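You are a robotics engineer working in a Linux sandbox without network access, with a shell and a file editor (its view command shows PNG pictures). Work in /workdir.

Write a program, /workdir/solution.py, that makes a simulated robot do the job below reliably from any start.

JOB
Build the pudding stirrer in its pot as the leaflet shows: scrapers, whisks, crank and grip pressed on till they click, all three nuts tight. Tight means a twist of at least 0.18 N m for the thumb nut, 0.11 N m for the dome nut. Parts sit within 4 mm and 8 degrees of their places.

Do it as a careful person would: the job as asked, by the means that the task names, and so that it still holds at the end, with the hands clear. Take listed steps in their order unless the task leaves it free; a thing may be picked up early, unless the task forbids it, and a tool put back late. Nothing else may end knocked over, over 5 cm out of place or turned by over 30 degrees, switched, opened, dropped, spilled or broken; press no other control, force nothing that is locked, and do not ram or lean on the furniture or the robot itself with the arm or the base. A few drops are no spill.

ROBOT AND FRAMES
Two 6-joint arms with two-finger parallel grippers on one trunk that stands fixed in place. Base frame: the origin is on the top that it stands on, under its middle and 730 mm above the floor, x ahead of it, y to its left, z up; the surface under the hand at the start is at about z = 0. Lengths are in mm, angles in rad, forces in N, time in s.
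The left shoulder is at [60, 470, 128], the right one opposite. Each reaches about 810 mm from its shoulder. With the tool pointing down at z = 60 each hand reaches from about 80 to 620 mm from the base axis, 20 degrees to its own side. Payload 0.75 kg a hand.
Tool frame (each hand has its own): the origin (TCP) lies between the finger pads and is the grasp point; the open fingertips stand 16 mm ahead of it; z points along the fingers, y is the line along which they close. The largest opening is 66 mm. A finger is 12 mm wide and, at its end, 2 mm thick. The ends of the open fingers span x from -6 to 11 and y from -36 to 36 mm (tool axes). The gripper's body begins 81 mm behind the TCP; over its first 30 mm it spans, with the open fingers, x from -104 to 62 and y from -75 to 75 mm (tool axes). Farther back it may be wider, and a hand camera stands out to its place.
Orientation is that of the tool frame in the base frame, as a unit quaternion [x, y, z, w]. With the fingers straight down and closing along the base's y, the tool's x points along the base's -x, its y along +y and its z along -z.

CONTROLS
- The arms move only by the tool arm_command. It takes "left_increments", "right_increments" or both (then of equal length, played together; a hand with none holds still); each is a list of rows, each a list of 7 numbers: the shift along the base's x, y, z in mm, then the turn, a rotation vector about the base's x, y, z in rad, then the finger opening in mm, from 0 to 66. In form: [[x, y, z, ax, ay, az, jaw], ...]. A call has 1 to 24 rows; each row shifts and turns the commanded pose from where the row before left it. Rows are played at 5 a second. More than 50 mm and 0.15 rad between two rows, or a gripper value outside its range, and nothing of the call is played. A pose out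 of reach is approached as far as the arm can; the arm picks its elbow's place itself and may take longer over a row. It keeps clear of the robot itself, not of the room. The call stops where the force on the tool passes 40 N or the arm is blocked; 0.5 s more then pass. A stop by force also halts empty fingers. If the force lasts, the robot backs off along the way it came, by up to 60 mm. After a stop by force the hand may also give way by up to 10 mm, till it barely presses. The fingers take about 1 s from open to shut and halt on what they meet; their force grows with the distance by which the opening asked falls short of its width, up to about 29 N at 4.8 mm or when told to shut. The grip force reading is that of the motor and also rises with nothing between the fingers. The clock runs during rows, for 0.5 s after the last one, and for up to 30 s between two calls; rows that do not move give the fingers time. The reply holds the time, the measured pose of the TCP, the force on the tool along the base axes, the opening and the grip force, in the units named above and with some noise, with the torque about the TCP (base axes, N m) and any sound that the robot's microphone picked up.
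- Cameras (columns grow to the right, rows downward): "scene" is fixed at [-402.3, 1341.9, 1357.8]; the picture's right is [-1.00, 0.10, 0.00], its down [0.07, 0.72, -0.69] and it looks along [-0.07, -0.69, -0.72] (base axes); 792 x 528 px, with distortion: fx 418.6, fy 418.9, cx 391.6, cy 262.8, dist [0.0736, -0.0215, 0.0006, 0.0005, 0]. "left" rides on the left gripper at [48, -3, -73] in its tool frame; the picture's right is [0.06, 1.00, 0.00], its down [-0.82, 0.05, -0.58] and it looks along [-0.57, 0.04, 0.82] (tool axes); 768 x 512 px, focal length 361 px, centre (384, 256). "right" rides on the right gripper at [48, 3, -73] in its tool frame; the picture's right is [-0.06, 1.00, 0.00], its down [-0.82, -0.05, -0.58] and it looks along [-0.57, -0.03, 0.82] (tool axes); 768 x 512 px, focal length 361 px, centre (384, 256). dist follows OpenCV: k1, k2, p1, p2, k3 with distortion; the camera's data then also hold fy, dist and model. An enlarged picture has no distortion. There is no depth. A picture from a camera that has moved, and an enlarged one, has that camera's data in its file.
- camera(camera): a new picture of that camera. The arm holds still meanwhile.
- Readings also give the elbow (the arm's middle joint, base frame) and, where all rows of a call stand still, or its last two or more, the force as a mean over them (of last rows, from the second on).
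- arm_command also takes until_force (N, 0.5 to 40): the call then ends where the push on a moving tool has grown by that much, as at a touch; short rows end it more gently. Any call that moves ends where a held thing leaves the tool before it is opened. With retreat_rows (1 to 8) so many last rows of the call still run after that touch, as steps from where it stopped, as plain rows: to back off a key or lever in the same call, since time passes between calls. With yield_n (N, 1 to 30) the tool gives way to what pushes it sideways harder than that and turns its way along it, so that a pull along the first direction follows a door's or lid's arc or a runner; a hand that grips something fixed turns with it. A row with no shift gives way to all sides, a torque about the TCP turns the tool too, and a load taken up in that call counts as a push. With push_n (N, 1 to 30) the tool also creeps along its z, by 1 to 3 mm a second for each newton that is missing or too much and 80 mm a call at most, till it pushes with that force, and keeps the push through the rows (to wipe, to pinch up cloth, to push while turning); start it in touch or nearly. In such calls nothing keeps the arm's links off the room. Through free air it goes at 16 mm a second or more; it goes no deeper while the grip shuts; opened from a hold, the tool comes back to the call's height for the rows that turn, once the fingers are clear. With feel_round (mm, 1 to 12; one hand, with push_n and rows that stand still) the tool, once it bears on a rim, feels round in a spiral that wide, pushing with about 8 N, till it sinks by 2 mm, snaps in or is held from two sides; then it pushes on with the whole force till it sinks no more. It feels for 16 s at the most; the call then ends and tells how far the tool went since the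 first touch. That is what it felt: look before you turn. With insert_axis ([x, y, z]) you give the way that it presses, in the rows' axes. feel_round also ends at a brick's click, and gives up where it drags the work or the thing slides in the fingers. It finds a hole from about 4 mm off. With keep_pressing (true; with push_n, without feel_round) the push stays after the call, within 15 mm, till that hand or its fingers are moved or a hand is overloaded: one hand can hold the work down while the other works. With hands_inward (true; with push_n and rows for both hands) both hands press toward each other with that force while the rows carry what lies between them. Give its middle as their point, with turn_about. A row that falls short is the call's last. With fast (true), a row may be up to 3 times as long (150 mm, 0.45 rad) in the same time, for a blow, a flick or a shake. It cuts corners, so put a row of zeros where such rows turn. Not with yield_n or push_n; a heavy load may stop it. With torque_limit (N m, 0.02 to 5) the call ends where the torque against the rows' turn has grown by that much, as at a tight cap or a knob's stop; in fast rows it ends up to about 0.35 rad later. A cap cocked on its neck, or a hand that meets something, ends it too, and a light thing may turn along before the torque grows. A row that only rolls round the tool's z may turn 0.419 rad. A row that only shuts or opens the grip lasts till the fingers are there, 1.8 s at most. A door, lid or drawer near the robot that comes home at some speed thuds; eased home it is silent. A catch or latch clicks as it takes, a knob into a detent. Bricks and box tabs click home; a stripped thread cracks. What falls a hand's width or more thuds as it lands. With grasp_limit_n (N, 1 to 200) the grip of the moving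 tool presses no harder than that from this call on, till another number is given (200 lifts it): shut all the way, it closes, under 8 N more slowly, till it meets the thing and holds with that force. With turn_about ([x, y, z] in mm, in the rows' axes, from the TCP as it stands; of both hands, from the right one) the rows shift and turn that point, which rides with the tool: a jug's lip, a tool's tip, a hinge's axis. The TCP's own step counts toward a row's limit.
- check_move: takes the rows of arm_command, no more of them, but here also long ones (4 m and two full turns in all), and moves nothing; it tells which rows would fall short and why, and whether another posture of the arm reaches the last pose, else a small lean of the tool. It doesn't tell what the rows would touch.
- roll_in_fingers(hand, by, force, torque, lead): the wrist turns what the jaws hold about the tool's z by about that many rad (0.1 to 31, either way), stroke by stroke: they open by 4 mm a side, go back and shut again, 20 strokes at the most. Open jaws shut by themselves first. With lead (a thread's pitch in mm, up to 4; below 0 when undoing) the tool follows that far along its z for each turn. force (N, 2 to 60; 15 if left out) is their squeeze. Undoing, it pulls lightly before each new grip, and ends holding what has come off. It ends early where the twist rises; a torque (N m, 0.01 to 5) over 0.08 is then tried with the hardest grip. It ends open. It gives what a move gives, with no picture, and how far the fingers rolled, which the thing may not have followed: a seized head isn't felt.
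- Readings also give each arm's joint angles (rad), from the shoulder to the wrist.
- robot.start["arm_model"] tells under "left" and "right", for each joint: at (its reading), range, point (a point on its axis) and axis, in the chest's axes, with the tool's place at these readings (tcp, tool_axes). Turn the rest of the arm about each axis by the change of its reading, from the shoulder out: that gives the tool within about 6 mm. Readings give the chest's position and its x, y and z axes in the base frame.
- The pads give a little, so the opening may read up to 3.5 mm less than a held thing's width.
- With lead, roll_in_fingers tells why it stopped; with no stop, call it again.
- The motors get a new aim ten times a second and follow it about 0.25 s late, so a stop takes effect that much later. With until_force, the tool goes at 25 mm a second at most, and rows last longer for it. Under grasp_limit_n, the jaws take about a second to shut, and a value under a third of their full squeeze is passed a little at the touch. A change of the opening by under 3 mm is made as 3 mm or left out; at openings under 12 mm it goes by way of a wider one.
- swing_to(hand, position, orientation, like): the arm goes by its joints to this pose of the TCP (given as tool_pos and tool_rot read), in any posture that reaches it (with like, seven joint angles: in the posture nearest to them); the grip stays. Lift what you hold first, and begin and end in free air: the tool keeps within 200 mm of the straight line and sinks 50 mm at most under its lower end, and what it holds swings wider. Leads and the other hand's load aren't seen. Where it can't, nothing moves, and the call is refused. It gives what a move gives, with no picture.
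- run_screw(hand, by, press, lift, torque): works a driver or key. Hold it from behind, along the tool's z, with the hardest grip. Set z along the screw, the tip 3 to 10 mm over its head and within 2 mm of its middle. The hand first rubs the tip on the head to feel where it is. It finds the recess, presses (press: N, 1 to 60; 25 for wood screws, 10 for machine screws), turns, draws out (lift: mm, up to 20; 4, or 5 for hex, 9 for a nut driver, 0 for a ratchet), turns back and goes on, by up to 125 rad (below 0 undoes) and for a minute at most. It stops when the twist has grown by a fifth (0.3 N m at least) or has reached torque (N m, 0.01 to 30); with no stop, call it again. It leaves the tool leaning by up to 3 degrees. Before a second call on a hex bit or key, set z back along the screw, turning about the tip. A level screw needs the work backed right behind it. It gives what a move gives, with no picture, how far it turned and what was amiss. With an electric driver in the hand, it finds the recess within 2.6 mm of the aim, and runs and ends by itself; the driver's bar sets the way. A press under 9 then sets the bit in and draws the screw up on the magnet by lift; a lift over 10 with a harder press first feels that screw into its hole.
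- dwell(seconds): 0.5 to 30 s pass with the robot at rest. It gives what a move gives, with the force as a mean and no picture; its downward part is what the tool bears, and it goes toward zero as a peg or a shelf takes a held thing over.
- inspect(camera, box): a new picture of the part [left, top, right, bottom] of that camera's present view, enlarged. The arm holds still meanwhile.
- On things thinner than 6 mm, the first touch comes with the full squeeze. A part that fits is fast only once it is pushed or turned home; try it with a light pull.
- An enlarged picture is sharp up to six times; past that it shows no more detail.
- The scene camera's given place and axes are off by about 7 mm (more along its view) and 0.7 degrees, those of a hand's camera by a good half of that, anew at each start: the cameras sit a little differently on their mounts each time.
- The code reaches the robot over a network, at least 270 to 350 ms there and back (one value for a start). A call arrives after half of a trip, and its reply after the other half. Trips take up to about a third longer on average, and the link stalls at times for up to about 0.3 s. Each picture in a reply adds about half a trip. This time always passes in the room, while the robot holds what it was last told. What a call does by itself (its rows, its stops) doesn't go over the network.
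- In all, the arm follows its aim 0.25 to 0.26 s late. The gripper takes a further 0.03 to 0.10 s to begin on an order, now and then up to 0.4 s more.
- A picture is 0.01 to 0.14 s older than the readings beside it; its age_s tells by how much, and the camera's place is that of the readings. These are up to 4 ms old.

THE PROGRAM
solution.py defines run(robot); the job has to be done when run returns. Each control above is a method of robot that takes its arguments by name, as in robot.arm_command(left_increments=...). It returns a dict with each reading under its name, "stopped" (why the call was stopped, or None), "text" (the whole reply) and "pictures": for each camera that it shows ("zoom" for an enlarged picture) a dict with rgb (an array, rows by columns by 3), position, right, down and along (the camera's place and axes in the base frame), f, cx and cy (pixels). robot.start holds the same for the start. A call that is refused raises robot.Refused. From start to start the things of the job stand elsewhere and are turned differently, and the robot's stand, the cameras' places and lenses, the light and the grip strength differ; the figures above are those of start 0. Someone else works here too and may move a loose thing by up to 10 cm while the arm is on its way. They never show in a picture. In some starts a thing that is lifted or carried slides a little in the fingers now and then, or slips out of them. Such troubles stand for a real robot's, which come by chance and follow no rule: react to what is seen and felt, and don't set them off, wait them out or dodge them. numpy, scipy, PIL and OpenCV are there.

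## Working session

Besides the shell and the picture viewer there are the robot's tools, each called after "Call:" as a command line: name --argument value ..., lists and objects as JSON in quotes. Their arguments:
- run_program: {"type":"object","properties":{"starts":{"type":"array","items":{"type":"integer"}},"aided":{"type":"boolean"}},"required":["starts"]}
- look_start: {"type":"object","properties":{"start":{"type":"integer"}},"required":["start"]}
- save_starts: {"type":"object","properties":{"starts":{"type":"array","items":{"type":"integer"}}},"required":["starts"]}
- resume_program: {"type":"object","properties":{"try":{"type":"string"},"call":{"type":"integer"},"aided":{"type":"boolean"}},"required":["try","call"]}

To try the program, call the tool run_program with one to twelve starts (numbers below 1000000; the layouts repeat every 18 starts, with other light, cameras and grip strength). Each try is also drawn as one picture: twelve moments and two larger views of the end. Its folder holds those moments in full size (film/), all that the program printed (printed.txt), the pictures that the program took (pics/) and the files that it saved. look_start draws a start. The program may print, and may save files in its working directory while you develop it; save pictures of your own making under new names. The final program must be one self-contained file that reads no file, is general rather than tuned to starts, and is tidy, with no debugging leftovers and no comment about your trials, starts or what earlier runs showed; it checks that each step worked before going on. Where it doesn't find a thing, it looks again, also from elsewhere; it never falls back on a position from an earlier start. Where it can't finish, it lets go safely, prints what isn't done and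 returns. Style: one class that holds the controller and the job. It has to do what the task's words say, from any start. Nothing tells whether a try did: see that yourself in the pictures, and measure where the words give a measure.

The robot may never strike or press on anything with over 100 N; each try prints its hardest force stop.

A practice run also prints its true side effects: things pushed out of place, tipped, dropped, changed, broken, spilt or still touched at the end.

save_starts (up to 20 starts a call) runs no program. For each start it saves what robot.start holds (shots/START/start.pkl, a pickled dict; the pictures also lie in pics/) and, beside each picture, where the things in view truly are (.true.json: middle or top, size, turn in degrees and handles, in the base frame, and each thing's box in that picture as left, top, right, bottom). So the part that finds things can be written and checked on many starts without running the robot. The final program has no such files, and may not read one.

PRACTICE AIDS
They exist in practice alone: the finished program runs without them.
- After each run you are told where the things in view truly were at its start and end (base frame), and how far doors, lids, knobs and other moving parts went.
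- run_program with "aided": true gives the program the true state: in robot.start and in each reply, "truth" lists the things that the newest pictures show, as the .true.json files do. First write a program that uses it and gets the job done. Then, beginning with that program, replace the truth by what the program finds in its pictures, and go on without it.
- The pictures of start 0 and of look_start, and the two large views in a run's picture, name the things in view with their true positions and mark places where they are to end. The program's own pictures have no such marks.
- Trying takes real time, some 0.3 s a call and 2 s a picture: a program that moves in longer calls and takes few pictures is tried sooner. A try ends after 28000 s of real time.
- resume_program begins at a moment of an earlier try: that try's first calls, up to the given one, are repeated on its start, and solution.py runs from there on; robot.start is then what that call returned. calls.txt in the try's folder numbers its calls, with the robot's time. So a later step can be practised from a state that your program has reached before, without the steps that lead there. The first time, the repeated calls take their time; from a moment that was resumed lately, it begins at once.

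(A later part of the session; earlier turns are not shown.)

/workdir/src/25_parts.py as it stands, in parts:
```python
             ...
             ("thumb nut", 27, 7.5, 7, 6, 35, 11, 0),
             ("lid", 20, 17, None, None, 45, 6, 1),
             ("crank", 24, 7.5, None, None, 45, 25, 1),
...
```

```bash
cd /workdir && cat src/50_controller.py src/55_travel.py
```

```text
# ---------------------------------------------------------------- the controller and the job

class Trouble(Exception):
    """A step did not work out."""


class StirrerBuilder:
    """Drives the robot and builds the stirrer."""

    def __init__(self, robot):
        self.robot = robot
        self.arms = {}
        for hand, side in zip(HANDS, (1, -1)):
            shoulder = pose(np.add(robot.start["arm_model"][hand]["point"][1], robot.start["chest position"]))
            self.arms[hand] = SimpleNamespace(side=side, shoulder=shoulder, base=shoulder, offset=np.zeros(6),
                                              lead=np.zeros(6), jaw=OPEN, held=None, parked=False)
        self.parts, self.supports, self.fixtures, self.clicked = [], [], [], False
        self.take_readings(robot.start)
        for hand, arm in self.arms.items():
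            arm.given_mount = inverse(read_tool(arm, arm.joints)) @ self.camera_pose(robot.start["pictures"][hand])
            arm.mount = arm.given_mount

    # ------------------------------------------------------------ readings and pictures

    def take_readings(self, reply):
        """Keep a reply; the coarse joint angles are sharpened with the finer tool position."""
        self.reply = reply
        self.clicked |= any(line.startswith("heard") and ("snap" in line or "click" in line)
                            for line in reply["text"].splitlines())
        for hand, arm in self.arms.items():
            joints = np.delete(reply[hand + "_joint angles"], 2)
            tool = read_tool(arm, joints)
            told = pose(reply[hand + "_tool_pos"], Rotation.from_quat(reply[hand + "_tool_rot"]).as_matrix())
            weight = np.r_[[1 / 0.1] * 3, [1 / 0.001] * 3]
            gap = np.r_[told[:3, 3] - tool[:3, 3], rotation_between(tool, told)]
            system = np.vstack([jacobian(arm.side, joints) * weight[:, None], np.eye(6) / 0.0006])
            arm.joints = joints + np.linalg.lstsq(system, np.r_[gap * weight, np.zeros(6)], rcond=None)[0]
            arm.width = reply[hand + "_width"]
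            arm.force = np.array(reply[hand + "_wrist_force"], float)

    def tool(self, hand):
        return true_tool(self.arms[hand], self.arms[hand].joints)

    @staticmethod
    def camera_pose(picture):
        left, _, right = np.linalg.svd(np.c_[picture["right"], picture["down"], picture["along"]])
        return pose(picture["position"], left @ right)

    def photograph(self, hand, box=None):
        """A picture of a hand's camera, or an enlarged part of it, with its calibrated pose."""
        if box is None:
            picture = self.robot.camera(camera=hand)["pictures"][hand]
        else:
            picture = self.robot.inspect(camera=hand, box=[int(edge) for edge in box])["pictures"]["zoom"]
        arm = self.arms[hand]
        joints = solve_chain(arm.side, inverse(arm.shoulder) @ self.camera_pose(picture) @ inverse(arm.given_mount))
        joints = arm.joints if joints is None else arm.joints + wrap(joints - arm.joints)
        tool = true_tool(arm, joints)
        return SimpleNamespace(hand=hand, rgb=picture["rgb"], f=picture["f"], joints=joints, tool=tool,
                               centre=np.array([picture["cx"], picture["cy"]]) - 0.5, pose=tool @ arm.mount,
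                               fingers=[(fingers(round(each.width)), tool if each is arm else self.tool(name))
                                        for name, each in self.arms.items()])

    # ------------------------------------------------------------ motion

    def reaches(self, hand, *tools):
        return all(joints_for(self.arms[hand], tool) is not None for tool in tools)

    def straight_path(self, hand, goal, step, start=None):
        """Joint angles along a straight line to a tool pose, one set for each row."""
        arm = self.arms[hand]
        start = arm.joints if start is None else start
        end = joints_for(arm, goal)
        if end is None:
            raise Trouble(f"the {hand} hand cannot reach {np.round(goal[:3, 3])}")
        origin = true_tool(arm, start)[:3, 3]
        count = int(np.ceil(max(norm(goal[:3, 3] - origin) / step, np.abs(end - start).max() / 0.12, 0.01)))
        path = []
        for share in np.arange(1, count + 1) / count:
            swung = start + share * (end - start)
            between = pose(origin + share * (goal[:3, 3] - origin), true_tool(arm, swung)[:3, :3])
            joints = solve_chain(arm.side, inverse(arm.base) @ between)
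            path.append(swung if joints is None else swung + wrap(joints - arm.offset - swung))
        return path

    def play(self, hand, path, rest=0, relax=False, **options):
        """Run a joint path. Each joint's command leads by its friction band, so that it follows at once."""
        arm = self.arms[hand]
        lead, run, arm.parked = arm.lead, np.zeros(6), False
        last, command, rows = arm.joints, read_tool(arm, arm.joints + lead), []
        aims = []
        for joints in path:
            run = np.where(run * (joints - last) >= 0, run, 0) + joints - last
            lead = np.where(np.abs(run) > 0.0012, np.sign(run) * FRICTION_BAND, lead)
            aims.append(joints + lead)
            last = joints
        if relax:
            lead = lead * PITCH_JOINTS
            aims.append(last + lead)
        for aim in (read_tool(arm, joints) for joints in aims):
            row = np.r_[aim[:3, 3] - command[:3, 3], rotation_between(command, aim)]
            pieces = int(max(norm(row[:3]) / 49.5, norm(row[3:]) / 0.148)) + 1
            rows += [[*(row / pieces).tolist(), float(arm.jaw)]] * pieces
            command = aim
        rows += [[0.0] * 6 + [float(arm.jaw)]] * rest
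        for first in range(0, len(rows), 24):
            self.take_readings(self.robot.arm_command(**{hand + "_increments": rows[first:first + 24]}, **options))
            if self.reply["stopped"]:
                break
        slack = np.clip(lead + last - arm.joints, -FRICTION_BAND, FRICTION_BAND)
        arm.lead = np.zeros(6) if self.reply["stopped"] else np.where(np.abs(run) > 0.006, lead, slack)
        return self.reply

    def move(self, hand, *goals, step=45.0, rest=0, **options):
        """Move along straight lines through tool poses."""
        path = []
        for goal in goals:
            path += self.straight_path(hand, goal, step, path[-1] if path else None)
        return self.play(hand, path, rest, **options)

    def settle(self, hand, goal, point=(0, 0, 0), across=0.35, height=1.0, tries=6):
        """Bring a point on the tool to its place; tells how far sideways it is left off.

        Every try comes down along the same short stroke, so friction does the same each time.
        """
        arm = self.arms[hand]
        end = joints_for(arm, goal)
        if end is None:
            raise Trouble(f"the {hand} hand cannot reach {np.round(goal[:3, 3])}")
        for attempt in range(tries):
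            self.play(hand, [end - share * STROKE for share in (1, 1, 0.6, 0.25, 0)], relax=True)
            tool = self.tool(hand)
            gap, twist = apply(goal, point) - apply(tool, point), rotation_between(tool, goal)
            if norm(gap[:2]) < across and abs(gap[2]) < height and norm(twist) < 0.015:
                break
            arm.lead = arm.lead + max(1 - 1 / (attempt + 1), 0.0) * (end - arm.joints)
        return norm(gap[:2])

    def set_jaw(self, hand, opening, **options):
        self.arms[hand].jaw = opening
        return self.play(hand, [], 1, **options)

    # ------------------------------------------------------------ calibration

    def looking_at(self, hand, target, eye, roll=0.0, row=170):
        """The tool pose that puts the camera at eye and shows target in a row of the picture."""
        mount = self.arms[hand].mount
        sight = unit(mount[:3, :3] @ (0, (row - 256) / 361, 1))
        along = unit(np.subtract(target, eye))
        yaw = heading(along)
        lean = np.arccos(-along[2]) - np.arctan2(-sight[0], sight[2])
        rotation = (turn(roll * along) @ tool_pose((0, 0, 0), yaw, lean))[:3, :3]
        return pose(eye - rotation @ mount[:3, 3], rotation)

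    def find_leaflet(self):
        """The leaflet's plane, from two pictures taken side by side."""
        for hand, aim in (("left", 0.0), ("right", 0.0), ("left", 250.0), ("right", -250.0)):
            side, views = self.arms[hand].side, []
            for y in (170 * side, 90 * side):
                self.move(hand, self.looking_at(hand, (620, aim, 130), np.array([270, y, 310]), row=130), rest=1)
                views.append(self.photograph(hand))
            plane = locate_print(*views)
            if plane is not None and 0.2 < -plane[2, 2] < 0.9:
                return hand, plane
            self.park(hand)
        raise Trouble("the leaflet is not to be seen")

    def calibration_poses(self, hand, plane, seed):
        """Reachable poses high over the table that see the leaflet with very different joint angles."""
        arm, random, found = self.arms[hand], np.random.default_rng(seed), []
        while len(found) < 150:
            eye = random.uniform((150, -60, 230), (430, 380, 420)) * (1, arm.side, 1)
            tool = self.looking_at(hand, plane[:3, 3], eye, random.uniform(-1.5, 1.5), random.uniform(90, 400))
            joints = joints_for(arm, tool)
            if (joints is not None and tool[2, 3] > 210 and tool[0, 3] < 450 and -tool[2, 2] > 0.35
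                    and unit(plane[:3, 3] - eye) @ plane[:3, 2] > 0.65 and 0.5 < joints[4] < 2.0):
                found.append((joints, tool))
        chosen = [0]
        spread = np.array([joints for joints, _ in found])
        spread /= spread.std(0)
        while len(chosen) < 12:
            chosen.append(np.argmax(norm(spread[:, None] - spread[chosen]).min(1)))
        return [tool for _, tool in sorted((found[k] for k in chosen), key=lambda item: item[0][5])]

    def calibrate(self):
        """Measure the errors of the joints' readings and of the cameras' mounts."""
        self.park("right")
        for attempt in range(3):
            first, plane = self.find_leaflet()
            views = []
            for hand in (first, OTHER[first]):
                for tool in self.calibration_poses(hand, plane, attempt):
                    self.move(hand, tool, rest=2)
                    views.append(self.photograph(hand))
                self.park(hand)
            features = [print_features(view, plane) for view in views]
            pairs = {(i, j): match_print(features[i], features[j])
                     for i, j in combinations(range(len(views)), 2) if j - i in (1, 2, 4, 7, 11, 16)}
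            pairs = {key: pair for key, pair in pairs.items() if len(pair[0])}
            if len(pairs) >= 40:
                errors, misfit = fit_arms(self.arms, views, pairs, plane)
                self.note(f"calibrated on {len(pairs)} pairs of pictures to {misfit:.2f} px")
                if misfit < 1.0:
                    for hand, arm in self.arms.items():
                        vars(arm).update(vars(adjusted(arm, errors[hand])))
                    return plane
        raise Trouble("the arms could not be calibrated on the leaflet")

    # ------------------------------------------------------------ keeping clear

    def obstacles(self, *but):
        """All that stands on the table and the boards, apart from some parts and from what the hands hold."""
        left_out = [*but, *(arm.held for arm in self.arms.values())]
        return self.fixtures + [(BULKS[part.kind], part.place) for part in self.parts
                                if not any(part is other for other in left_out)]

    def arm_bulk(self, hand, joints=None):
        """A hand's fingers, housing and forearm as placed bodies."""
        arm = self.arms[hand]
        tool, lines = chain(arm.side, (arm.joints if joints is None else joints) + arm.offset)
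        elbow, along = lines[2, 0], unit(lines[4, 0] - lines[2, 0])
        forearm = pose(elbow, np.c_[np.cross(lines[2, 1], along), lines[2, 1], along])
        return [(fingers(round(arm.width)), arm.base @ tool), (HOUSING, arm.base @ tool), (ARM_LINK, arm.base @ forearm)]

    def room(self, hand, tool, others, opening=None, enough=30.0):
        """How far a gripper at this pose keeps from other bodies."""
        opening = self.arms[hand].width if opening is None else opening
        return clearance(fingers(round(opening)), tool, others, clearance(HOUSING, tool, others, enough + 5) - 5)

    def is_free(self, hand, joints, others, margin):
        arm = self.arms[hand]
        bulk = self.arm_bulk(hand, joints)
        if arm.held:
            bulk.append((BULKS[arm.held.kind], bulk[0][1] @ arm.hold))
        return all(clearance(body, place, others, margin) >= margin for body, place in bulk)

    def travel(self, hand, goal, rest=0, alone=True):
        """Swing to a pose in free air, with the shoulder lifted on the way as far as obstacles ask."""
        arm = self.arms[hand]
        start, end = arm.joints, joints_for(arm, goal)
        if end is None:
            raise Trouble(f"the {hand} hand cannot reach {np.round(goal[:3, 3])}")
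        others = self.supports + self.obstacles() + self.arm_bulk(OTHER[hand])
        for lift, margin in product((0.0, 0.12, 0.25, 0.4, 0.6), (22.0,)):
            stops = [start, start - lift * np.eye(6)[1], end - lift * np.eye(6)[1], end] if lift else [start, end]
            path = np.vstack([np.linspace(a, b, int(np.abs((b - a) / JOINT_STEP).max()) + 2)[1:]
                              for a, b in zip(stops, stops[1:])])
            away = np.minimum(np.abs((path - start) / JOINT_STEP).max(1), np.abs((path - end) / JOINT_STEP).max(1))
            if all(self.is_free(hand, joints, others, min(margin, 8 * far)) for joints, far in zip(path, away) if far):
                return self.play(hand, list(path), rest)
        if alone and not self.arms[OTHER[hand]].parked:
            self.park(OTHER[hand])
            return self.travel(hand, goal, rest)
        raise Trouble(f"the {hand} hand finds no free way to {np.round(goal[:3, 3])}")

    def park(self, hand):
        arm = self.arms[hand]
        if not arm.parked:
            self.travel(hand, tool_pose((270, 400 * arm.side, 270), -0.3 * arm.side), alone=False)
            arm.parked = True

    # ------------------------------------------------------------ looking

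    def close_up(self, hand, body, place, margin=8.0):
        """An enlarged picture of a placed body from where the hand is; None if it is out of view."""
        camera = SimpleNamespace(pose=self.tool(hand) @ self.arms[hand].mount, f=FOCAL, centre=PICTURE / 2)
        corners = apply(place, body.corners)
        pixels = project(camera, corners)
        margin *= FOCAL / norm(corners - camera.pose[:3, 3]).min()
        low, high = np.maximum(pixels.min(0) - margin, 0), np.minimum(pixels.max(0) + margin, PICTURE)
        if (high - low).min() < 10:
            return None
        size = PICTURE * np.clip(np.ceil(((high - low) / PICTURE).max() * 128), 22, 128) / 128
        corner = np.clip(np.round((low + high - size) / 2), 0, PICTURE - size)
        return self.photograph(hand, None if size[0] > 700 else (*corner, *(corner + size)))

    def viewpoints(self, hand, target, distance, count, slopes=(42, 58, 78), used=()):
        """Free poses that see a point from well spread directions, in the order to visit them."""
        arm, found = self.arms[hand], []
        for yaw, slope in product(np.arange(20) * np.pi / 10, np.radians(slopes)):
            sight = np.cos(slope) * level(yaw) - np.sin(slope) * Z
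            for far in (distance, 1.3 * distance):
                tool = self.looking_at(hand, target, target - far * sight, row=115)
                joints = joints_for(arm, tool)
                if joints is not None and tool[0, 3] > 90 and tool[2, 3] > 95 and abs(joints[5]) < 2.2:
                    found.append(SimpleNamespace(tool=tool, joints=joints, sight=sight, eye=target - far * sight))
                    break
        others, chosen, sights = self.obstacles() + self.arm_bulk(OTHER[hand]), [], list(used)
        screens = [(body, place) for body, place in others if depth_inside(body, apply(inverse(place), [target])) < -12]
        while found and len(chosen) < count:
            last = chosen[-1].joints if chosen else arm.joints
            best = max(found, key=lambda each: min([norm(each.sight - sight) for sight in sights] + [0.95])
                       - 0.004 * np.abs((each.joints - last) / JOINT_STEP).max())
            found = [each for each in found if each is not best]
            if self.is_free(hand, best.joints, others, 28.0) and not any(
                    hidden_by(body, apply(inverse(place), [target]), apply(inverse(place), best.eye))[0]
                    for body, place in screens):
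                chosen.append(best)
                sights.append(best.sight)
        return [each.tool for each in chosen]

    def look_at(self, hand, body, place, count=3, margin=10.0, target=None, **options):
        """Enlarged pictures of a placed body from several sides."""
        target = apply(place, body.middle) if target is None else target
        views = []
        if norm(self.tool(OTHER[hand])[:2, 3] - target[:2]) < 330:
            self.park(OTHER[hand])
        for tool in self.viewpoints(hand, target, max(215.0, 2.5 * body.radius), count, **options):
            self.travel(hand, tool, rest=2)
            views.append(self.close_up(hand, body, place, margin))
        return [view for view in views if view]

    def nearest_hand(self, point):
        return min(HANDS, key=lambda hand: norm(point - self.arms[hand].base[:3, 3]))


    def neighbours(self, part):
        """The other parts that may hide some of a part."""
        body = BODIES[part.kind]
        return [(BODIES[other.kind], other.place) for other in self.parts if other is not part and
                norm((other.place - part.place)[:2, 3]) < 40 + 1.3 * (BODIES[other.kind].radius + body.radius)]
```

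```bash
cd /workdir && cat src/65_handling.py src/70_assembly.py src/90_job.py build.py
```

```text
    # ------------------------------------------------------------ taking and passing parts

    def effort(self, hand, *tools):
        """The worst strain over some tool poses; infinite if one is out of reach."""
        postures = [joints_for(self.arms[hand], tool) for tool in tools]
        return np.inf if any(joints is None for joints in postures) else max(map(strain, postures))

    def best_seat(self, hand, part, hold, job):
        """The cost of fitting a part with this hold, and the seat, relative to its base, that costs least."""
        sizes, others, best = KINDS[part.kind], self.obstacles(part), (np.inf, None)
        if hand not in job.hands or angle_between(hold[:3, 2], -Z) > job.lean:
            return best
        tools = [(job.base.place @ seat @ inverse(hold), seat) for seat in turned(part.kind, job.seats)]
        found = [(self.effort(hand, tool, shift(z=sizes.clear) @ tool), tool, seat) for tool, seat in tools]
        for cost, tool, seat in sorted(found, key=lambda item: item[0]):
            if cost >= best[0]:
                break
            room = self.room(hand, tool, others, sizes.width + 8, enough=10)
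            if room > -1 and cost + 0.15 * (10 - room) < best[0]:
                best = cost + 0.15 * (10 - room), seat
        return best

    def choose_grasp(self, part, job):
        """The hand, tool pose and opening to take a part with; best is a hold that also serves to fit it."""
        kind, found = part.kind, []
        for way, pitch in product(("top", "side", "bottom"), (0, 0.2, -0.2, 0.45, -0.45)):
            for grasp in holds(kind, way, pitch):
                tool = part.place @ grasp
                lean = angle_between(tool[:3, 2], -Z)
                for hand in HANDS if lean < 0.75 else ():
                    cost = self.effort(hand, tool, shift(z=30) @ tool @ shift(z=-15)) + lean + 4 * abs(pitch)
                    if cost < np.inf:
                        found.append((cost, hand, tool, way))
        others, best = self.obstacles(part), (np.inf, None, None, None)
        for cost, hand, tool, way in sorted(found, key=lambda item: item[0])[:120]:
            if cost >= best[0]:
                break
            span = span_between(kind, inverse(tool) @ part.place)
            sunk = 2.0 - min(self.room(hand, tool, self.supports, opening, enough=2) for opening in (span, span + 20))
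            tool = tool @ shift(z=-np.clip(sunk, 0, 4))
            rooms = {opening: min(self.room(hand, tool @ shift(z=-back), others, opening, enough=8) for back in (0, 20, 45))
                     for opening in (span + 20, span + 10)}
            opening = max(rooms, key=lambda each: rooms[each] + 0.1 * each)
            cost += 0.3 * (8 - rooms[opening]) + 3 * max(-rooms[opening], 0) + max(sunk - 1, 0) + 3 * max(sunk - 4, 0)
            if cost < best[0]:
                cost += min(self.best_seat(hand, part, inverse(tool) @ part.place, job)[0], 5)
            if cost < best[0]:
                best = cost, hand, tool, opening
        if best[1] is None:
            raise Trouble(f"no hand can take the {kind} where it lies")
        self.note(f"grasp cost {best[0]:.1f}")
        return best[1:]

    def measure_held(self, hand, helper_views=(), play=(2.5, 1.5, 1.0, 0.05, 0.12, 0.06), reach=2.5):
        """Measure how a part sits in the fingers; tells how well the pictures agree with that."""
        arm = self.arms[hand]
        part, body = arm.held, BODIES[arm.held.kind]
        part.place = self.tool(hand) @ arm.hold
        views = [view for view in (self.close_up(hand, body, part.place), *helper_views) if view]
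        tool = views[0].tool
        part.place, score = fit_shape(body, tool @ arm.hold, views, self.neighbours(part), reach, play, tool)
        change = inverse(tool) @ part.place
        self.note(f"held {part.kind} {[v.index for v in views]} score {score:.2f} moved {apply(change, body.middle) - apply(arm.hold, body.middle)} "
                  f"turned {np.degrees(rotation_between(arm.hold, change))} w {arm.width}")
        arm.hold = change
        return score

    def close_on(self, hand, part):
        """Shut the fingers on a part, which centres it between them."""
        arm = self.arms[hand]
        hold = inverse(self.tool(hand)) @ part.place
        self.set_jaw(hand, 0.0)
        centre = (0, KNOB * (part.kind == "lid"), apply(inverse(hold), PAD)[2])
        arm.held, arm.hold = part, shift(y=-apply(hold, centre)[1]) @ hold

    def let_go(self, hand, extra=10.0, back=45.0):
        """Open the fingers a little and draw them off the part."""
        arm = self.arms[hand]
        tool = self.tool(hand)
        arm.held.place = tool @ arm.hold
        self.set_jaw(hand, min(arm.width + extra, OPEN))
        arm.held = None
        self.move(hand, tool @ shift(z=-back), step=10)

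    def pick(self, part, job):
        hand, tool, opening = self.choose_grasp(part, job)
        arm = self.arms[hand]
        arm.jaw = opening
        self.travel(hand, tool @ shift(z=-45))
        self.move(hand, tool @ shift(z=-12), step=15)
        self.settle(hand, tool, PAD, across=1.2, height=1.2)
        self.close_on(hand, part)
        self.move(hand, shift(z=30) @ tool @ shift(z=-15), step=10, rest=1)
        self.measure_held(hand)
        return hand

    def plan_hand_over(self, giver):
        """The giver's pose, and the other hand's hold and opening, for taking a part from its top."""
        taker, arm = OTHER[giver], self.arms[giver]
        kind, others, found = arm.held.kind, self.obstacles(), []
        opening = min(KINDS[kind].width + 18, OPEN)
        giving = [(fingers(round(arm.width)), inverse(arm.hold)), (HOUSING, inverse(arm.hold))]
        grasps = [(0.4 * (9 - self.room(taker, grasp, giving, opening, enough=9)), grasp) for grasp in holds(kind, "top")]
        grasps = [(extra, grasp) for extra, grasp in grasps if extra < min(min(extra for extra, _ in grasps) + 1, 3.6)]
        for x, yaw, lean, roll in product((280, 350), (0, 0.5, -0.5, 1, -1), (0.3, 0.6, 0.9, 1.2, 1.5), range(12)):
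            tool = tool_pose((x, 0, 290), yaw - arm.side * np.pi / 2, lean) @ turn(roll * np.pi / 6 * Z)
            top = (tool @ arm.hold)[:3, 2]
            cost = self.effort(giver, tool, tool @ shift(z=-60)) if top[2] > -0.1 and top[1] * arm.side < 0 else np.inf
            for extra, grasp in grasps if cost < 3 else ():
                goal = tool @ arm.hold @ grasp
                found.append((cost + extra - 0.3 * top[2] + self.effort(taker, goal, goal @ shift(z=-60)), tool, grasp))
        for cost, tool, grasp in sorted(found, key=lambda item: item[0])[:100]:
            ready = joints_for(self.arms[taker], tool @ arm.hold @ grasp @ shift(z=-55))
            if cost < np.inf and self.is_free(giver, joints_for(arm, tool), others, 30) and self.is_free(
                    taker, ready, others + self.arm_bulk(giver, joints_for(arm, tool)), 14):
                self.note("handover cost", cost, min(g[0] for g in grasps))
                return tool, grasp, opening
        raise Trouble(f"the {kind} cannot be passed on")

    def hand_over(self, giver):
        """Pass a part to the other hand, which takes it from its top."""
        taker, arm = OTHER[giver], self.arms[giver]
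        part, body = arm.held, BODIES[arm.held.kind]
        tool, grasp, opening = self.plan_hand_over(giver)
        self.travel(giver, tool, rest=3)
        self.arms[taker].jaw = opening
        self.travel(taker, self.tool(giver) @ arm.hold @ grasp @ shift(z=-55), rest=2, alone=False)
        self.measure_held(giver, [self.close_up(taker, body, self.tool(giver) @ arm.hold)])
        goal = part.place @ grasp
        self.move(taker, goal @ shift(z=-15), step=15)
        self.settle(taker, goal, PAD, across=1.0, height=1.0)
        self.close_on(taker, part)
        self.let_go(giver, 24, 60)
        self.measure_held(taker, [self.close_up(giver, body, self.tool(taker) @ self.arms[taker].hold)])
        return taker

    def gap(self, hand, seat):
        """How far the held part is over its seat, by the hand's readings."""
        return (inverse(seat) @ self.tool(hand) @ self.arms[hand].hold)[2, 3]

    def lower(self, hand, seat, beyond=2.0):
        """Lower the held part toward a seat until it bears; tells how far over the seat it is then."""
        gap = self.gap(hand, seat)
        for _ in range(4):
            self.move(hand, shift(z=-beyond) @ seat @ inverse(self.arms[hand].hold), step=4, until_force=8)
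            before, gap = gap, self.gap(hand, seat)
            self.note(f"lower gap {gap:.1f} {self.reply['stopped']}")
            if not self.reply["stopped"] or gap > before - 1.5:
                break
        return gap

    def set_down(self, hand, job):
        """Stand a part on a free spot of the table, where the hand that is to fit it can take it from above."""
        arm = self.arms[hand]
        part, others, found = arm.held, self.obstacles(), []
        fitter = min(job.hands, key=lambda each: norm((job.base.place @ job.seats[0] - self.arms[each].base)[:3, 3]))
        for x, y in product(range(120, 421, 25), range(-250, 251, 25)):
            reach = self.effort(fitter, *[tool_pose((x, y, z), -self.arms[fitter].side * 1.2) for z in (20, 110)])
            for spot in [shift(x, y) @ turn(k * np.pi / 4 * Z) for k in range(8)] if reach < 3 else ():
                tool = spot @ inverse(arm.hold)
                found.append((reach + self.effort(hand, tool, shift(z=45) @ tool), spot, tool))
        for cost, spot, tool in sorted(found, key=lambda item: item[0]):
            if (cost < np.inf and clearance(BULKS[part.kind], spot, others + self.supports[1:], 50) >= 40
                    and self.room(hand, tool, others, OPEN) >= 20):
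                self.travel(hand, shift(z=45) @ tool)
                self.move(hand, shift(z=10) @ tool, step=12)
                self.lower(hand, spot, 6.0)
                return self.let_go(hand, 16)
        raise Trouble(f"there is no free spot for the {part.kind}")

    def fetch(self, part, job):
        """Get a part into a hand that can fit it, by way of the other hand or the table if need be."""
        for _ in range(4):
            self.locate(part)
            hand = self.pick(part, job)
            if angle_between(self.arms[hand].hold[:3, 2], -Z) > 0.75:
                hand = self.hand_over(hand)
            if self.best_seat(hand, part, self.arms[hand].hold, job)[1] is not None:
                return hand
            self.set_down(hand, job)
        raise Trouble(f"the {part.kind} could not be got into a hold that serves")

    # ------------------------------------------------------------ fitting parts

    def follow(self, base):
        """Move what is fitted to a part along with it."""
        for part in self.parts:
            if part.base is base:
                part.place = base.place @ part.seat
                self.follow(part)

    def way_down(self, hand):
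        """Straight down, in the axes in which the robot takes its orders."""
        arm = self.arms[hand]
        motion = np.linalg.solve(jacobian(arm.side, arm.joints + arm.offset), np.r_[-Z @ arm.base[:3, :3], 0, 0, 0])
        return unit(jacobian(arm.side, arm.joints)[:3] @ motion).tolist()

    def feel_home(self, hand, seat, force, width=3.0):
        """Feel round for the hole, then push; tells how far over its seat the part is then."""
        self.play(hand, [], 6, push_n=force, feel_round=width, insert_axis=self.way_down(hand))
        self.arms[hand].lead = np.zeros(6)
        self.note("feel", (inverse(seat) @ self.tool(hand) @ self.arms[hand].hold)[:3, 3], [l for l in self.reply["text"].splitlines() if l.startswith(("the", "heard", "stopped"))])
        return self.gap(hand, seat)

    def hover(self, hand, seat):
        """Carry the held part to just over where it meets its seat, and measure it there."""
        arm = self.arms[hand]
        sizes = KINDS[arm.held.kind]
        self.travel(hand, shift(z=sizes.clear) @ seat @ inverse(arm.hold), rest=1)
        self.measure_held(hand, play=(2, 2, 2, 0.1, 0.1, 0.1))
        above = seat @ shift(z=sizes.entry + 4) @ inverse(arm.hold)
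        if sizes.clear > sizes.entry + 20:
            self.move(hand, shift(z=12) @ above, step=8)
        self.note("hover gap", self.settle(hand, above, arm.hold[:3, 3], across=0.6, tries=8))

    # ------------------------------------------------------------ nuts

    def twist(self, hand):
        """The torque that the wrist turns a right-hand nut on with, its own friction included."""
        arm = self.arms[hand]
        return -read_tool(arm, arm.joints)[:3, 2] @ self.reply[hand + "_ft_torque"]

    def roll(self, hand, angle, step=0.14, sink=0.0, **options):
        """Turn the wrist alone, clockwise from above, while the hand sinks; tells how far it turned."""
        arm = self.arms[hand]
        start, count = arm.joints, int(abs(angle) / step) + 1
        motion = np.linalg.solve(jacobian(arm.side, start + arm.offset), np.r_[-sink * Z, 0, 0, 0])
        motion[5] -= arm.side * angle
        self.play(hand, [start + motion * (k + 1) / count for k in range(count)], **options)
        return arm.side * (start - arm.joints)[5]

    def regrip(self, hand, nut, wound, aside=0.0):
        """Let go of a nut, turn the wrist back, see where the nut is and take it again."""
        arm, body = self.arms[hand], BODIES[nut.kind]
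        nut.place = self.tool(hand) @ arm.hold
        self.set_jaw(hand, KINDS[nut.kind].width + 12)
        arm.held = None
        self.roll(hand, arm.side * arm.joints[5] - wound, rest=1)
        view = self.close_up(hand, body, nut.place)
        upright = pose(nut.place[:3, 3])
        nut.place, score = fit_shape(body, upright, [view], self.neighbours(nut), 2.5, (2, 2, 1, 0.005, 0.005, 0.001))
        self.note(f"regrip {view.index} {score:.2f}", nut.place[:3, 3], nut.place[:3, 3] - upright[:3, 3])
        tool = self.tool(hand)
        tool = turn(np.cross(tool[:3, 2], -Z)) @ pose(rotation=tool[:3, :3])
        goal = pose(nut.place[:3, 3] + KINDS[nut.kind].top * Z) @ tool @ shift(-aside, 0, -PAD[2])
        for _ in range(3):
            gap = (goal - self.tool(hand))[:3, 3]
            if norm(gap[:2]) < 1.0 and abs(gap[2]) < 0.8:
                break
            self.move(hand, goal, step=1.0)
        self.note("   off", (inverse(goal) @ self.tool(hand))[:3, 3])
        self.close_on(hand, nut)
    def note(self, text):
        print(f"{self.reply['clock']:6.0f} s  {text}")

"""usage: build.py [dev script ...] [ck=runs/NNN_startS/ck_name.pkl] -> solution.py (src/*.py, then dev scripts appended)"""
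import glob,sys,base64,zlib,re,os
s=''.join(open(f).read() for f in sorted(glob.glob('/workdir/src/*.py')))
open('/workdir/dev/sol.py','w').write(s)
if len(sys.argv)>1:
    s+='\n\n'+open('/workdir/dev/devlog.py').read(); blob=None; n0=0
    for f in sys.argv[1:]:
        if f.startswith('ck='):
            f=f[3:]; blob=base64.b64encode(zlib.compress(open(f,'rb').read())).decode()
            name=os.path.basename(f)[3:-4]
            n0=int(re.findall(r'CHECKPOINT %s call (\d+)'%re.escape(name),open(os.path.dirname(f)+'/out.txt').read())[-1]); print('resume',os.path.dirname(f),'call',n0)
        else: s+='\n\n'+open(f).read()
    s+=f'\nBLOB={blob!r}\nN0={n0}\n'
compile(s,'solution.py','exec')
open('/workdir/solution.py','w').write(s)
```

```bash
cd /workdir && cat dev/devlog.py dev/r1.py dev/r2.py dev/r4.py dev/r5.py dev/off.py dev/tools.py showtrue.py
```

```text
import pickle, time, sys, traceback
np.set_printoptions(precision=2,suppress=True,linewidth=180)
class Log:
    def __init__(s,robot):
        s._r=robot; s.start=robot.start; s.Refused=robot.Refused; s._f=open('log.pkl','wb'); s.tag=''; s.n=0; s.npic=0; s.T={}; s._put('start',{},robot.start)
    def _put(s,n,kw,r):
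        q={k:v for k,v in r.items() if k!='pictures'}
        q['pictures']={c:{a:b for a,b in p.items() if a!='rgb'} for c,p in r.get('pictures',{}).items()}
        if r.get('truth'): s.truth=r['truth']
        if n!='start': s.npic+=len(q['pictures'])
        pickle.dump((n,kw,q,s.tag),s._f); s._f.flush()
    def __getattr__(s,n):
        def call(**kw):
            r=getattr(s._r,n)(**kw); s.n+=1; s._put(n,kw,r); return r
        return call
class Dev(StirrerBuilder):
    def __init__(s,robot):
        s._v=open('views.pkl','wb'); s._out=open('out.txt','w')
        log=Log(robot)
        if globals().get('BLOB'): log.start=dict(log.start,pictures={h:dict(position=[0,0,0],right=[1,0,0],down=[0,1,0],along=[0,0,1]) for h in HANDS})
        super().__init__(log)
    def photograph(s,hand,box=None):
        v=super().photograph(hand,box); v.index=s.robot.npic-1; v.call=s.robot.n; v.tag=s.robot.tag
        pickle.dump({**{k:x for k,x in vars(v).items() if k not in('rgb','fingers')},'grips':[(round(a.width),f[1]) for a,f in zip(s.arms.values(),v.fingers)],'truth':getattr(s.robot,'truth',None)},s._v); s._v.flush()
        return v
    def note(s,*text):
        print(f"[{s.robot.n} p{s.robot.npic} {s.reply['clock']:.0f}s]",*text,file=s._out,flush=True)
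    def locate(s,part,hand=None,**kw):
        dlocate(s,part,hand,**kw); s.follow(part)
    def true(s,name):
        return [t for t in s.robot.truth if t['name']==name]
    def dump_cal(s):
        pickle.dump({h:vars(a) for h,a in s.arms.items()},open('cal.pkl','wb'))
        for h,a in s.arms.items():
            s.note(h,'off',np.degrees(a.offset),'mount',a.mount[:3,3],np.degrees(rotation_between(a.given_mount,a.mount)),'base',a.base[:3,3],np.degrees(rotation_between(np.eye(4),a.base)))
NAMES={'stirring pot':'pot','stirrer paddle':'paddle','half lid':'lid','wooden bridge':'bridge','shaft bush':'bush','pot scraper':'scraper','whisk cage':'whisk','thumb nut':'thumb nut','stirrer crank':'crank','dome nut':'dome nut','wooden grip':'grip'}
def true_guesses(t):
    k=NAMES[t['name']]; b=BODIES[k]
    return [pose(t['centre'])@turn(np.radians(t['yaw'])*Z)@turn(np.radians(t['tilt']*sg)*X)@pose(-b.middle) for sg in ((1,-1) if 3<t['tilt']<177 else (1,))]
def true_world(b,plane):
    T=b.robot.start['truth']
    for t in T:
        if t['name'] in NAMES: b.parts.append(SimpleNamespace(base=None,kind=NAMES[t['name']],place=true_guesses(t)[0],guesses=true_guesses(t)))
    y0=[t for t in T if t['name']=='stirrer paddle'][0]['centre'][1]-275
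    b.fixtures=[(shape(block(2000,3000,-50,0),spacing=100),pose()),(shape(block(260,310,0,10),spacing=3),shift(363,y0+295)),(shape(block(280,310,0,10),spacing=3),shift(363,y0-305)),
      (shape(block(440,330,0,30),spacing=5),plane)]+[(shape(lathe((100,0),(100,25)),lathe((65,0),(65,150)),spacing=5),shift(*a.base[:2,3])) for a in b.arms.values()]
def part_of(b,kind,k=0): return [p for p in b.parts if p.kind==kind][k]
def dlocate(b,part,hand=None,count=3,reach=5,**kw):
    body=BODIES[part.kind]; hand=hand or b.nearest_hand(part.place[:3,3])
    V=b.look_at(hand,body,part.place,count,**kw)
    G=getattr(part,'guesses',None) or [part.place]; part.guesses=None
    others=[(BODIES[p.kind],p.place) for p in b.parts if p is not part and norm(p.place[:2,3]-part.place[:2,3])<130]
    R=[fit_shape(body,g,V,others,reach=reach) for g in G]
    part.place,sc=max(R,key=lambda r:r[1])
    b.note('locate',part.kind,[v.index for v in V],apply(part.place,body.middle),part.place[:3,2],'yaw %.1f'%np.degrees(heading(part.place[:3,0])),'score',np.array([r[1] for r in R]))
    return V
def say(b,hand,*t):
    r=b.reply; b.note(*t,'tcp',b.tool(hand)[:3,3],'F',b.arms[hand].force,'w',r[hand+'_width'],'gf',r[hand+'_gripper_force'],'stop',r['stopped'],[l for l in r['text'].split('\n') if not l.startswith(('left_','right_','clock','chest','truth')) and 'joints allow' not in l][:4])
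import base64,zlib
def checkpoint(b,name):
    st={'arms':{h:{k:v for k,v in vars(a).items()} for h,a in b.arms.items()},'parts':b.parts,'extra':{k:v for k,v in vars(b).items() if k not in('arms','parts','robot','_v','_out','reply','fixtures','supports')}}
    pickle.dump(st,open(f'ck_{name}.pkl','wb')); b.note('CHECKPOINT',name,'call',b.robot.n+getattr(b,'n0',0))
def restore(b,blob):
    for a in b.arms.values(): a.parked=False
    st=pickle.loads(zlib.decompress(base64.b64decode(blob)))
    for h,a in st['arms'].items(): vars(b.arms[h]).update(a)
    b.parts=st['parts']; vars(b).update(st['extra'])
def true_fixtures(b):
    y0,plane=b.y0,b.plane
    b.supports=[(shape(block(2000,3000,-50,0),spacing=100),pose()),(shape(block(260,310,0,10),spacing=3),shift(363,y0+295)),(shape(block(280,310,0,10),spacing=3),shift(363,y0-305))]
    b.fixtures=[(shape(block(440,330,0,30),spacing=5),plane)]+[(shape(lathe((100,0),(100,25)),lathe((65,0),(65,150)),spacing=5),shift(*a.base[:2,3])) for a in b.arms.values()]+[(shape(lathe((52,0),(52,110)),lathe((25,0),(25,330),at=(-35,0)),spacing=5),shift(20,5))]
    for p in b.parts: p.base=getattr(p,'base',None)
def relevel(b):
    p=part_of(b,'pot').place; T=pose(p[:3,3]*(1,1,0))@turn(np.cross(p[:3,2],Z))@pose(-p[:3,3])
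    for a in b.arms.values(): a.base=T@a.base
    for q in b.parts:
        if q.guesses is None: q.place=T@q.place
def drag_pot(b,to):
    pot=part_of(b,'pot'); h=b.nearest_hand(pot.place[:3,3]); c=pot.place[:3,3].copy()
    g=min((tool_pose(c+(-83,0,67),y)@pose(-PAD) for y in(np.pi/2,-np.pi/2)),key=lambda t:b.effort(h,t))
    b.arms[h].jaw=30; b.travel(h,shift(z=50)@g); b.settle(h,g,across=1); b.set_jaw(h,0)
    hold=inverse(b.tool(h))@pot.place; g=shift(*(np.array(to)-c[:2]))@g
    b.move(h,g,step=6); b.move(h,g,step=6)
    pot.place=b.tool(h)@hold
    b.set_jaw(h,30); b.move(h,shift(z=60)@b.tool(h)); b.arms[h].jaw=66; dlocate(b,pot,h); b.park(h)
def turns(seat,n): return [seat@turn(k*2*np.pi/n*Z) for k in range(n)]
def start(robot):
    b=Dev(robot)
    if BLOB: restore(b,BLOB); b.n0=N0; true_fixtures(b); return b,True
    b.plane=b.calibrate(); b.dump_cal(); true_world(b,b.plane)
    b.y0=part_of(b,'paddle').place[1,3]-275; true_fixtures(b); return b,False

def rel(b,h,seat): return (inverse(seat)@b.tool(h)@b.arms[h].hold)[:3,3]
def tr(b,h,*names):
    b.photograph(h); b.note('   truth',[(t['centre'],t['yaw'],t['tilt']) for n in names for t in b.true(n)])
def Job(base,seats,hands=HANDS,lean=.55): return SimpleNamespace(base=base,seats=seats,hands=hands,lean=lean)
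def hover(b,h,seat,entry,off=(0,0)):
    a=b.arms[h]; part=a.held; body=BODIES[part.kind]; o=OTHER[h]
    up=shift(off[0],off[1],entry+4)@seat
    b.travel(h,shift(z=25)@up@inverse(a.hold),rest=2)
    part.place=b.tool(h)@a.hold
    own=unit(part.place[:3,3]-(b.tool(h)@a.mount)[:3,3]); b.arms[o].jaw=66
    V=b.look_at(o,body,part.place,1,slopes=(30,42),used=[own])
    b.measure_held(h,V,play=(2,2,2,.1,.1,.1))
    gap=b.settle(h,up@inverse(a.hold),a.hold[:3,3],across=.5,tries=8); say(b,h,'hover gap %.2f'%gap)
def rel(b,h,seat): return (inverse(seat)@b.tool(h)@b.arms[h].hold)[:3,3]
def release(b,h,extra=10):
    a=b.arms[h]; a.held.place=b.tool(h)@a.hold; b.set_jaw(h,a.width+extra); a.held=None
    b.move(h,shift(z=50)@b.tool(h),step=8); a.jaw=66
def run(robot):
    b,resumed=start(robot)
    try:
        pot=part_of(b,'pot'); pad=part_of(b,'paddle')
        if not resumed:
            dlocate(b,pot); drag_pot(b,(205,0)); checkpoint(b,'pot')
        b.park('right'); dlocate(b,pad); seats=turns(pot.place@shift(z=3),2)
        h=b.pick(pad,seats); a=b.arms[h]
        seat=b.fitting_poses(h,'paddle',a.hold,seats)[0][1]
        hover(b,h,seat,77+4)
        b.move(h,shift(z=14)@seat@inverse(a.hold),step=6); say(b,h,'down',rel(b,h,seat))
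        b.move(h,shift(z=-3)@seat@inverse(a.hold),step=3); say(b,h,'down',rel(b,h,seat))
        b.move(h,shift(z=-3)@seat@inverse(a.hold),step=3); say(b,h,'down',rel(b,h,seat))
        release(b,h); b.park(OTHER[h]); dlocate(b,pad,h,slopes=(58,70,80),reach=3); b.note('paddle in pot',(inverse(pot.place)@pad.place)[:3]); b.park(h)
        checkpoint(b,'paddle')
        for kind,k,at in(('scraper',0,(60,0,5)),('scraper',1,(-60,0,5)),('whisk',0,(0,46,5)),('whisk',1,(0,-46,5))):
            part=part_of(b,kind,k); dlocate(b,part)
            seats=turns(pad.place@shift(*at),KINDS[kind].symmetry or 24)
            h=b.pick(part,seats)
            if b.arms[h].hold[2,2]>-.9: 
                h=b.hand_over(h,seats); b.park(OTHER[h])
            a=b.arms[h]; F=b.fitting_poses(h,kind,a.hold,seats); b.note('options',[round(f[0],2) for f in F][:5]); seat=F[0][1]
            hover(b,h,seat,KINDS[kind].entry); checkpoint(b,f'{kind}{k}')
            b.move(h,shift(z=-12)@b.tool(h),step=2); say(b,h,'in',rel(b,h,seat))
            b.close_up(OTHER[h],BODIES[kind],seat)
            for f in (8,20,28):
                b.play(h,[],8,push_n=f); say(b,h,'push',f,rel(b,h,seat))
                if 'click' in b.reply['text']: break
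            release(b,h); b.close_up(OTHER[h],BODIES[kind],seat); b.park(h); b.park(OTHER[h])
    except Exception: b.note(traceback.format_exc())
TN={v:k for k,v in NAMES.items()}
def clip(b,part,job,force=25):
    h=b.fetch(part,job); a=b.arms[h]
    b.locate(job.base,OTHER[h],count=2,slopes=(58,70,80),reach=3); b.park(OTHER[h])
    seat=b.best_seat(h,part,a.hold,job)[1]; goal=job.base.place@seat
    b.hover(h,goal); b.clicked=False; checkpoint(b,'hover%d'%[p is part for p in b.parts].index(True))
    for k in range(3):
        b.feel_home(h,goal,force)
        if b.clicked: break
    b.let_go(h); part.base,part.seat=job.base,seat; b.follow(job.base); tr(b,h,TN[part.kind],TN[job.base.kind])
    job.seats=[s for s in job.seats if norm((s-seat)[:3,3])>5]
    b.park(h)
def run(robot):
    b,resumed=start(robot)
    try:
        pot=part_of(b,'pot'); pad=part_of(b,'paddle')
        job=Job(pad,[shift(TANG*e,0,5) for e in ENDS])
        for k in (0,1): clip(b,part_of(b,'scraper',k),job)
        checkpoint(b,'scrapers')
        for t,p in zip(b.true('whisk cage'),[]): pass
        part_of(b,'whisk',0).guesses=true_guesses(dict(name='whisk cage',centre=[309,347,27],yaw=-7,tilt=90))
        job=Job(pad,[shift(0,PIN*e,5) for e in ENDS])
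        for k in (0,1): clip(b,part_of(b,'whisk',k),job)
        checkpoint(b,'whisks')
    except Exception: b.note(traceback.format_exc())
TN={v:k for k,v in NAMES.items()}
def prep(b,part,job,look=True):
    h=b.fetch(part,job); a=b.arms[h]
    if look: b.locate(job.base,OTHER[h],count=2,slopes=(58,70,80),reach=3)
    b.park(OTHER[h])
    seat=b.best_seat(h,part,a.hold,job)[1]; goal=job.base.place@seat
    return h,seat,goal
def done(b,h,part,job,seat):
    b.let_go(h); part.base,part.seat=job.base,seat; b.follow(job.base); tr(b,h,TN[part.kind],TN[job.base.kind])
    job.seats=[s for s in job.seats if norm((s-seat)[:3,3])>5]
    b.park(h)
def run(robot):
    b,resumed=start(robot)
    try:
        pot=part_of(b,'pot'); pad=part_of(b,'paddle'); relevel(b)
        h='right'; part=b.arms[h].held; job=Job(pad,[shift(0,PIN*e,5) for e in ENDS]); seat=b.best_seat(h,part,b.arms[h].hold,job)[1]
        b.feel_home(h,pad.place@seat,25); done(b,h,part,job,seat)
        part=part_of(b,'bridge'); job=Job(pot,[shift(z=RIM)]); h,seat,goal=prep(b,part,job)
        b.hover(h,goal); g=b.lower(h,goal)
        if g>2.5: b.feel_home(h,goal,8)
        done(b,h,part,job,seat); checkpoint(b,'bridge')
        bridge=part; b.locate(bridge); b.note('bridge in pot',(inverse(pot.place)@bridge.place)[:3].ravel())
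        part=part_of(b,'bush'); job=Job(bridge,[shift(z=1)]); h,seat,goal=prep(b,part,job,False)
        b.locate(pad,OTHER[h],count=3,reach=3); b.park(OTHER[h])
        off=(apply(pad.place,(0,0,122))-goal[:3,3])*(1,1,0); b.note('shaft off',off)
        b.hover(h,pose(off)@goal); checkpoint(b,'bushhover')
        g=b.lower(h,shift(z=20)@pose(off)@goal,0)
        if g>20: b.feel_home(h,goal,8)
        b.settle(h,shift(z=15)@goal@inverse(b.arms[h].hold),tries=2)
        g=b.lower(h,goal)
        if g>2.5: b.feel_home(h,goal,8)
        done(b,h,part,job,seat); checkpoint(b,'bush')
        part=part_of(b,'thumb nut'); job=Job(pot,[shift(STUD*e,0,92) for e in ENDS],lean=.1); h,seat,goal=prep(b,part,job)
        b.hover(h,goal); checkpoint(b,'nuthover')
        b.lower(h,goal); tr(b,h,'thumb nut')
    except Exception: b.note(traceback.format_exc())
TN={v:k for k,v in NAMES.items()}
def prep(b,part,job,look=None):
    h=b.fetch(part,job); a=b.arms[h]
    b.park(OTHER[h])
    seat=b.best_seat(h,part,a.hold,job)[1]; goal=job.base.place@seat
    return h,seat,goal
def done(b,h,part,job,seat):
    b.let_go(h); part.base,part.seat=job.base,seat; b.follow(job.base); tr(b,h,TN[part.kind],TN[job.base.kind])
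    job.seats=[s for s in job.seats if norm((s-seat)[:3,3])>5 or part.kind=='lid' and abs(s-seat).max()>.5]
    b.park(h)
def top(b,part,z=110,**kw):
    h=b.nearest_hand(part.place[:3,3]); b.locate(part,h,target=apply(part.place,(0,0,z)),reach=4,**kw); b.park(h)
def run(robot):
    b,resumed=start(robot)
    try:
        pot=part_of(b,'pot'); pad=part_of(b,'paddle'); h='left'; a=b.arms[h]; part=a.held
        job=Job(pot,[shift(STUD*e,0,92) for e in ENDS],lean=.1); seat=shift(-STUD,0,92)
        b.regrip(h,part,2.0,4); 
        for k in range(14):
            b.roll(h,.03,.016,rest=1); b.note('tw',a.joints[5],b.twist(h),b.reply['stopped'],b.reply['text'].count('heard'))
            if b.twist(h)>.4: break
        b.roll(h,-.03); done(b,h,part,job,seat)
        top(b,pot,135); top(b,pad,130)
        job=Job(pot,[shift(z=74.5),shift(z=74.5)@turn(np.pi*Z)])
        for k in (0,1):
            part=part_of(b,'lid',k); h,seat,goal=prep(b,part,job); b.hover(h,goal); b.lower(h,goal); done(b,h,part,job,seat)
        checkpoint(b,'lids')
        top(b,pad,130)
        part=part_of(b,'crank'); job=Job(pad,[shift(z=97.5)@turn(0*Z)]); h,seat,goal=prep(b,part,job); b.hover(h,goal); checkpoint(b,'crankhover')
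        b.feel_home(h,goal,25); done(b,h,part,job,seat); b.locate(part); b.note((inverse(pad.place)@part.place)[:3].ravel()); checkpoint(b,'crank')
        crank=part; part=part_of(b,'dome nut'); job=Job(crank,[shift(z=13.3)],lean=.1); h,seat,goal=prep(b,part,job); b.hover(h,goal); checkpoint(b,'domehover')
        b.lower(h,goal); tr(b,h,'dome nut')
    except Exception: b.note(traceback.format_exc())
"""offline helper: builds a Dev controller at a moment of a run without a robot"""
import sys,pickle,os
sys.path.insert(0,'/workdir/dev')
from tools import *
def module(run=None):
    ns={}
    src=''.join(open(f).read() for f in sorted(glob.glob('/workdir/src/*.py')))+'\n\n'+open('/workdir/dev/devlog.py').read()
    exec(compile(src,'sol','exec'),ns); return ns
class Fake:
    class Refused(Exception): pass
    def __init__(s,start): s.start=start
def at(run,ck,call=None,ns=None):
    ns=ns or module(); L,_=load(run)
    b=ns['StirrerBuilder'](Fake(dict(L[0][2],pictures={h:dict(position=[0,0,0],right=[1,0,0],down=[0,1,0],along=[0,0,1]) for h in ('left','right')})))
    st=pickle.load(open(f'{run}/ck_{ck}.pkl','rb'))
    for h,a in st['arms'].items(): vars(b.arms[h]).update(a)
    b.parts=st['parts']; vars(b).update(st['extra'])
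    if hasattr(b,'y0'): ns['true_fixtures'](b)
    if call:
        r=[l[2] for l in L[:call+1] if 'left_joint angles' in l[2]][-1]; b.take_readings(r)
    b.note=lambda *t:print(*t)
    return b,ns,L
import pickle, glob, numpy as np, cv2, json
from PIL import Image
from scipy.spatial.transform import Rotation as Rot
np.set_printoptions(precision=2,suppress=True,linewidth=180)
def load(run):
    L=[]
    with open(f'{run}/log.pkl','rb') as f:
        while True:
            try: L.append(pickle.load(f))
            except EOFError: break
    files=sorted([x for x in glob.glob(f'{run}/pics/*.png') if not x.split('/')[-1].startswith('000_')],key=lambda x:int(x.split('/')[-1].split('_')[0]))
    pics=[]
    k=0
    for i,(n,kw,r,tag) in enumerate(L):
        if n=='start': 
            continue
        for c,p in r['pictures'].items():
            p['file']=files[k]; k+=1; p['call']=i; p['tag']=tag; p['r']=r; p['hand']=kw.get('camera'); p['kind']=c
            pics.append(p)
    return L,pics
def rgb(p): return np.array(Image.open(p['file']).convert('RGB'))
def camT(p):
    R=np.stack([p['right'],p['down'],p['along']],1); U,_,V=np.linalg.svd(R)
    return U@V,np.array(p['position'],float)
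def montage(ims,cols,out,size=None):
    ims=[Image.fromarray(m) if isinstance(m,np.ndarray) else m for m in ims]
    if size: ims=[m.resize(size,Image.LANCZOS) for m in ims]
    w,h=ims[0].size
    W=Image.new('RGB',(w*cols,h*((len(ims)+cols-1)//cols)))
    for i,m in enumerate(ims): W.paste(m,((i%cols)*w,(i//cols)*h))
    W.save(out)
from types import SimpleNamespace
def views(run):
    files=sorted([x for x in glob.glob(f'{run}/pics/*.png') if not x.split('/')[-1].startswith('000_')],key=lambda x:int(x.split('/')[-1].split('_')[0]))
    V=[]
    with open(f'{run}/views.pkl','rb') as f:
        while True:
            try: d=pickle.load(f)
            except EOFError: break
            v=View(**d); v.file=files[v.index] if v.index<len(files) else None; V.append(v)
    return V
class View(SimpleNamespace):
    @property
    def rgb(s):
        if '_rgb' not in vars(s): s._rgb=np.array(Image.open(s.file).convert('RGB'))
        return s._rgb
def ortho(v,plane,xr,yr,s=4,grid=10,gain=1,gamma=1):
    """picture on a plane (pose; x right, y down), with mm grid"""
    K=np.array([[v.f,0,v.centre[0]],[0,v.f,v.centre[1]],[0,0,1]])
    H=K@(np.linalg.inv(v.pose)@plane)[:3,[0,1,3]]@np.array([[1/s,0,xr[0]],[0,1/s,yr[0]],[0,0,1]])
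    im=cv2.warpPerspective(v.rgb,H,(int((xr[1]-xr[0])*s),int((yr[1]-yr[0])*s)),flags=cv2.INTER_CUBIC|cv2.WARP_INVERSE_MAP)
    im=(np.clip(im/255*gain,0,1)**gamma*255).astype(np.uint8); o=im.copy()
    for x in range(int(np.ceil(xr[0]/grid))*grid,int(xr[1]),grid):
        u=int(round((x-xr[0])*s)); cv2.line(o,(u,0),(u,o.shape[0]),(0,255,255) if x else (255,0,0),1); cv2.putText(im,str(x),(u+1,10),0,.33,(255,255,0))
    for y in range(int(np.ceil(yr[0]/grid))*grid,int(yr[1]),grid):
        u=int(round((y-yr[0])*s)); cv2.line(o,(0,u),(o.shape[1],u),(0,255,255) if y else (255,0,0),1); cv2.putText(im,str(y),(1,u-1),0,.33,(255,255,0))
    return cv2.addWeighted(im,.75,o,.25,0)
import json,sys
for s in range(18):
    d=json.load(open(f'shots/{s}/pics/000_scene.true.json'))
    print('---',s)
    for t in d['things']:
        print('  %-15s'%t['name'],t['centre'],t['size'],'yaw',t['yaw'],'tilt',t['tilt'],t['foot_top_z'], {k:v for k,v in t.items() if k not in('name','centre','size','yaw','tilt','foot_top_z','box')} or '')
```

```bash
cd /workdir && sed -i 's/("lid", 20, 17, None, None, 45, 6, 1)/("lid", 20, 17, None, None, 62, 6, 1)/' src/25_parts.py && python3 build.py dev/r5.py ck=runs/024_start4/ck_snug.pkl
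```

```text
resume runs/024_start4 call 472
```

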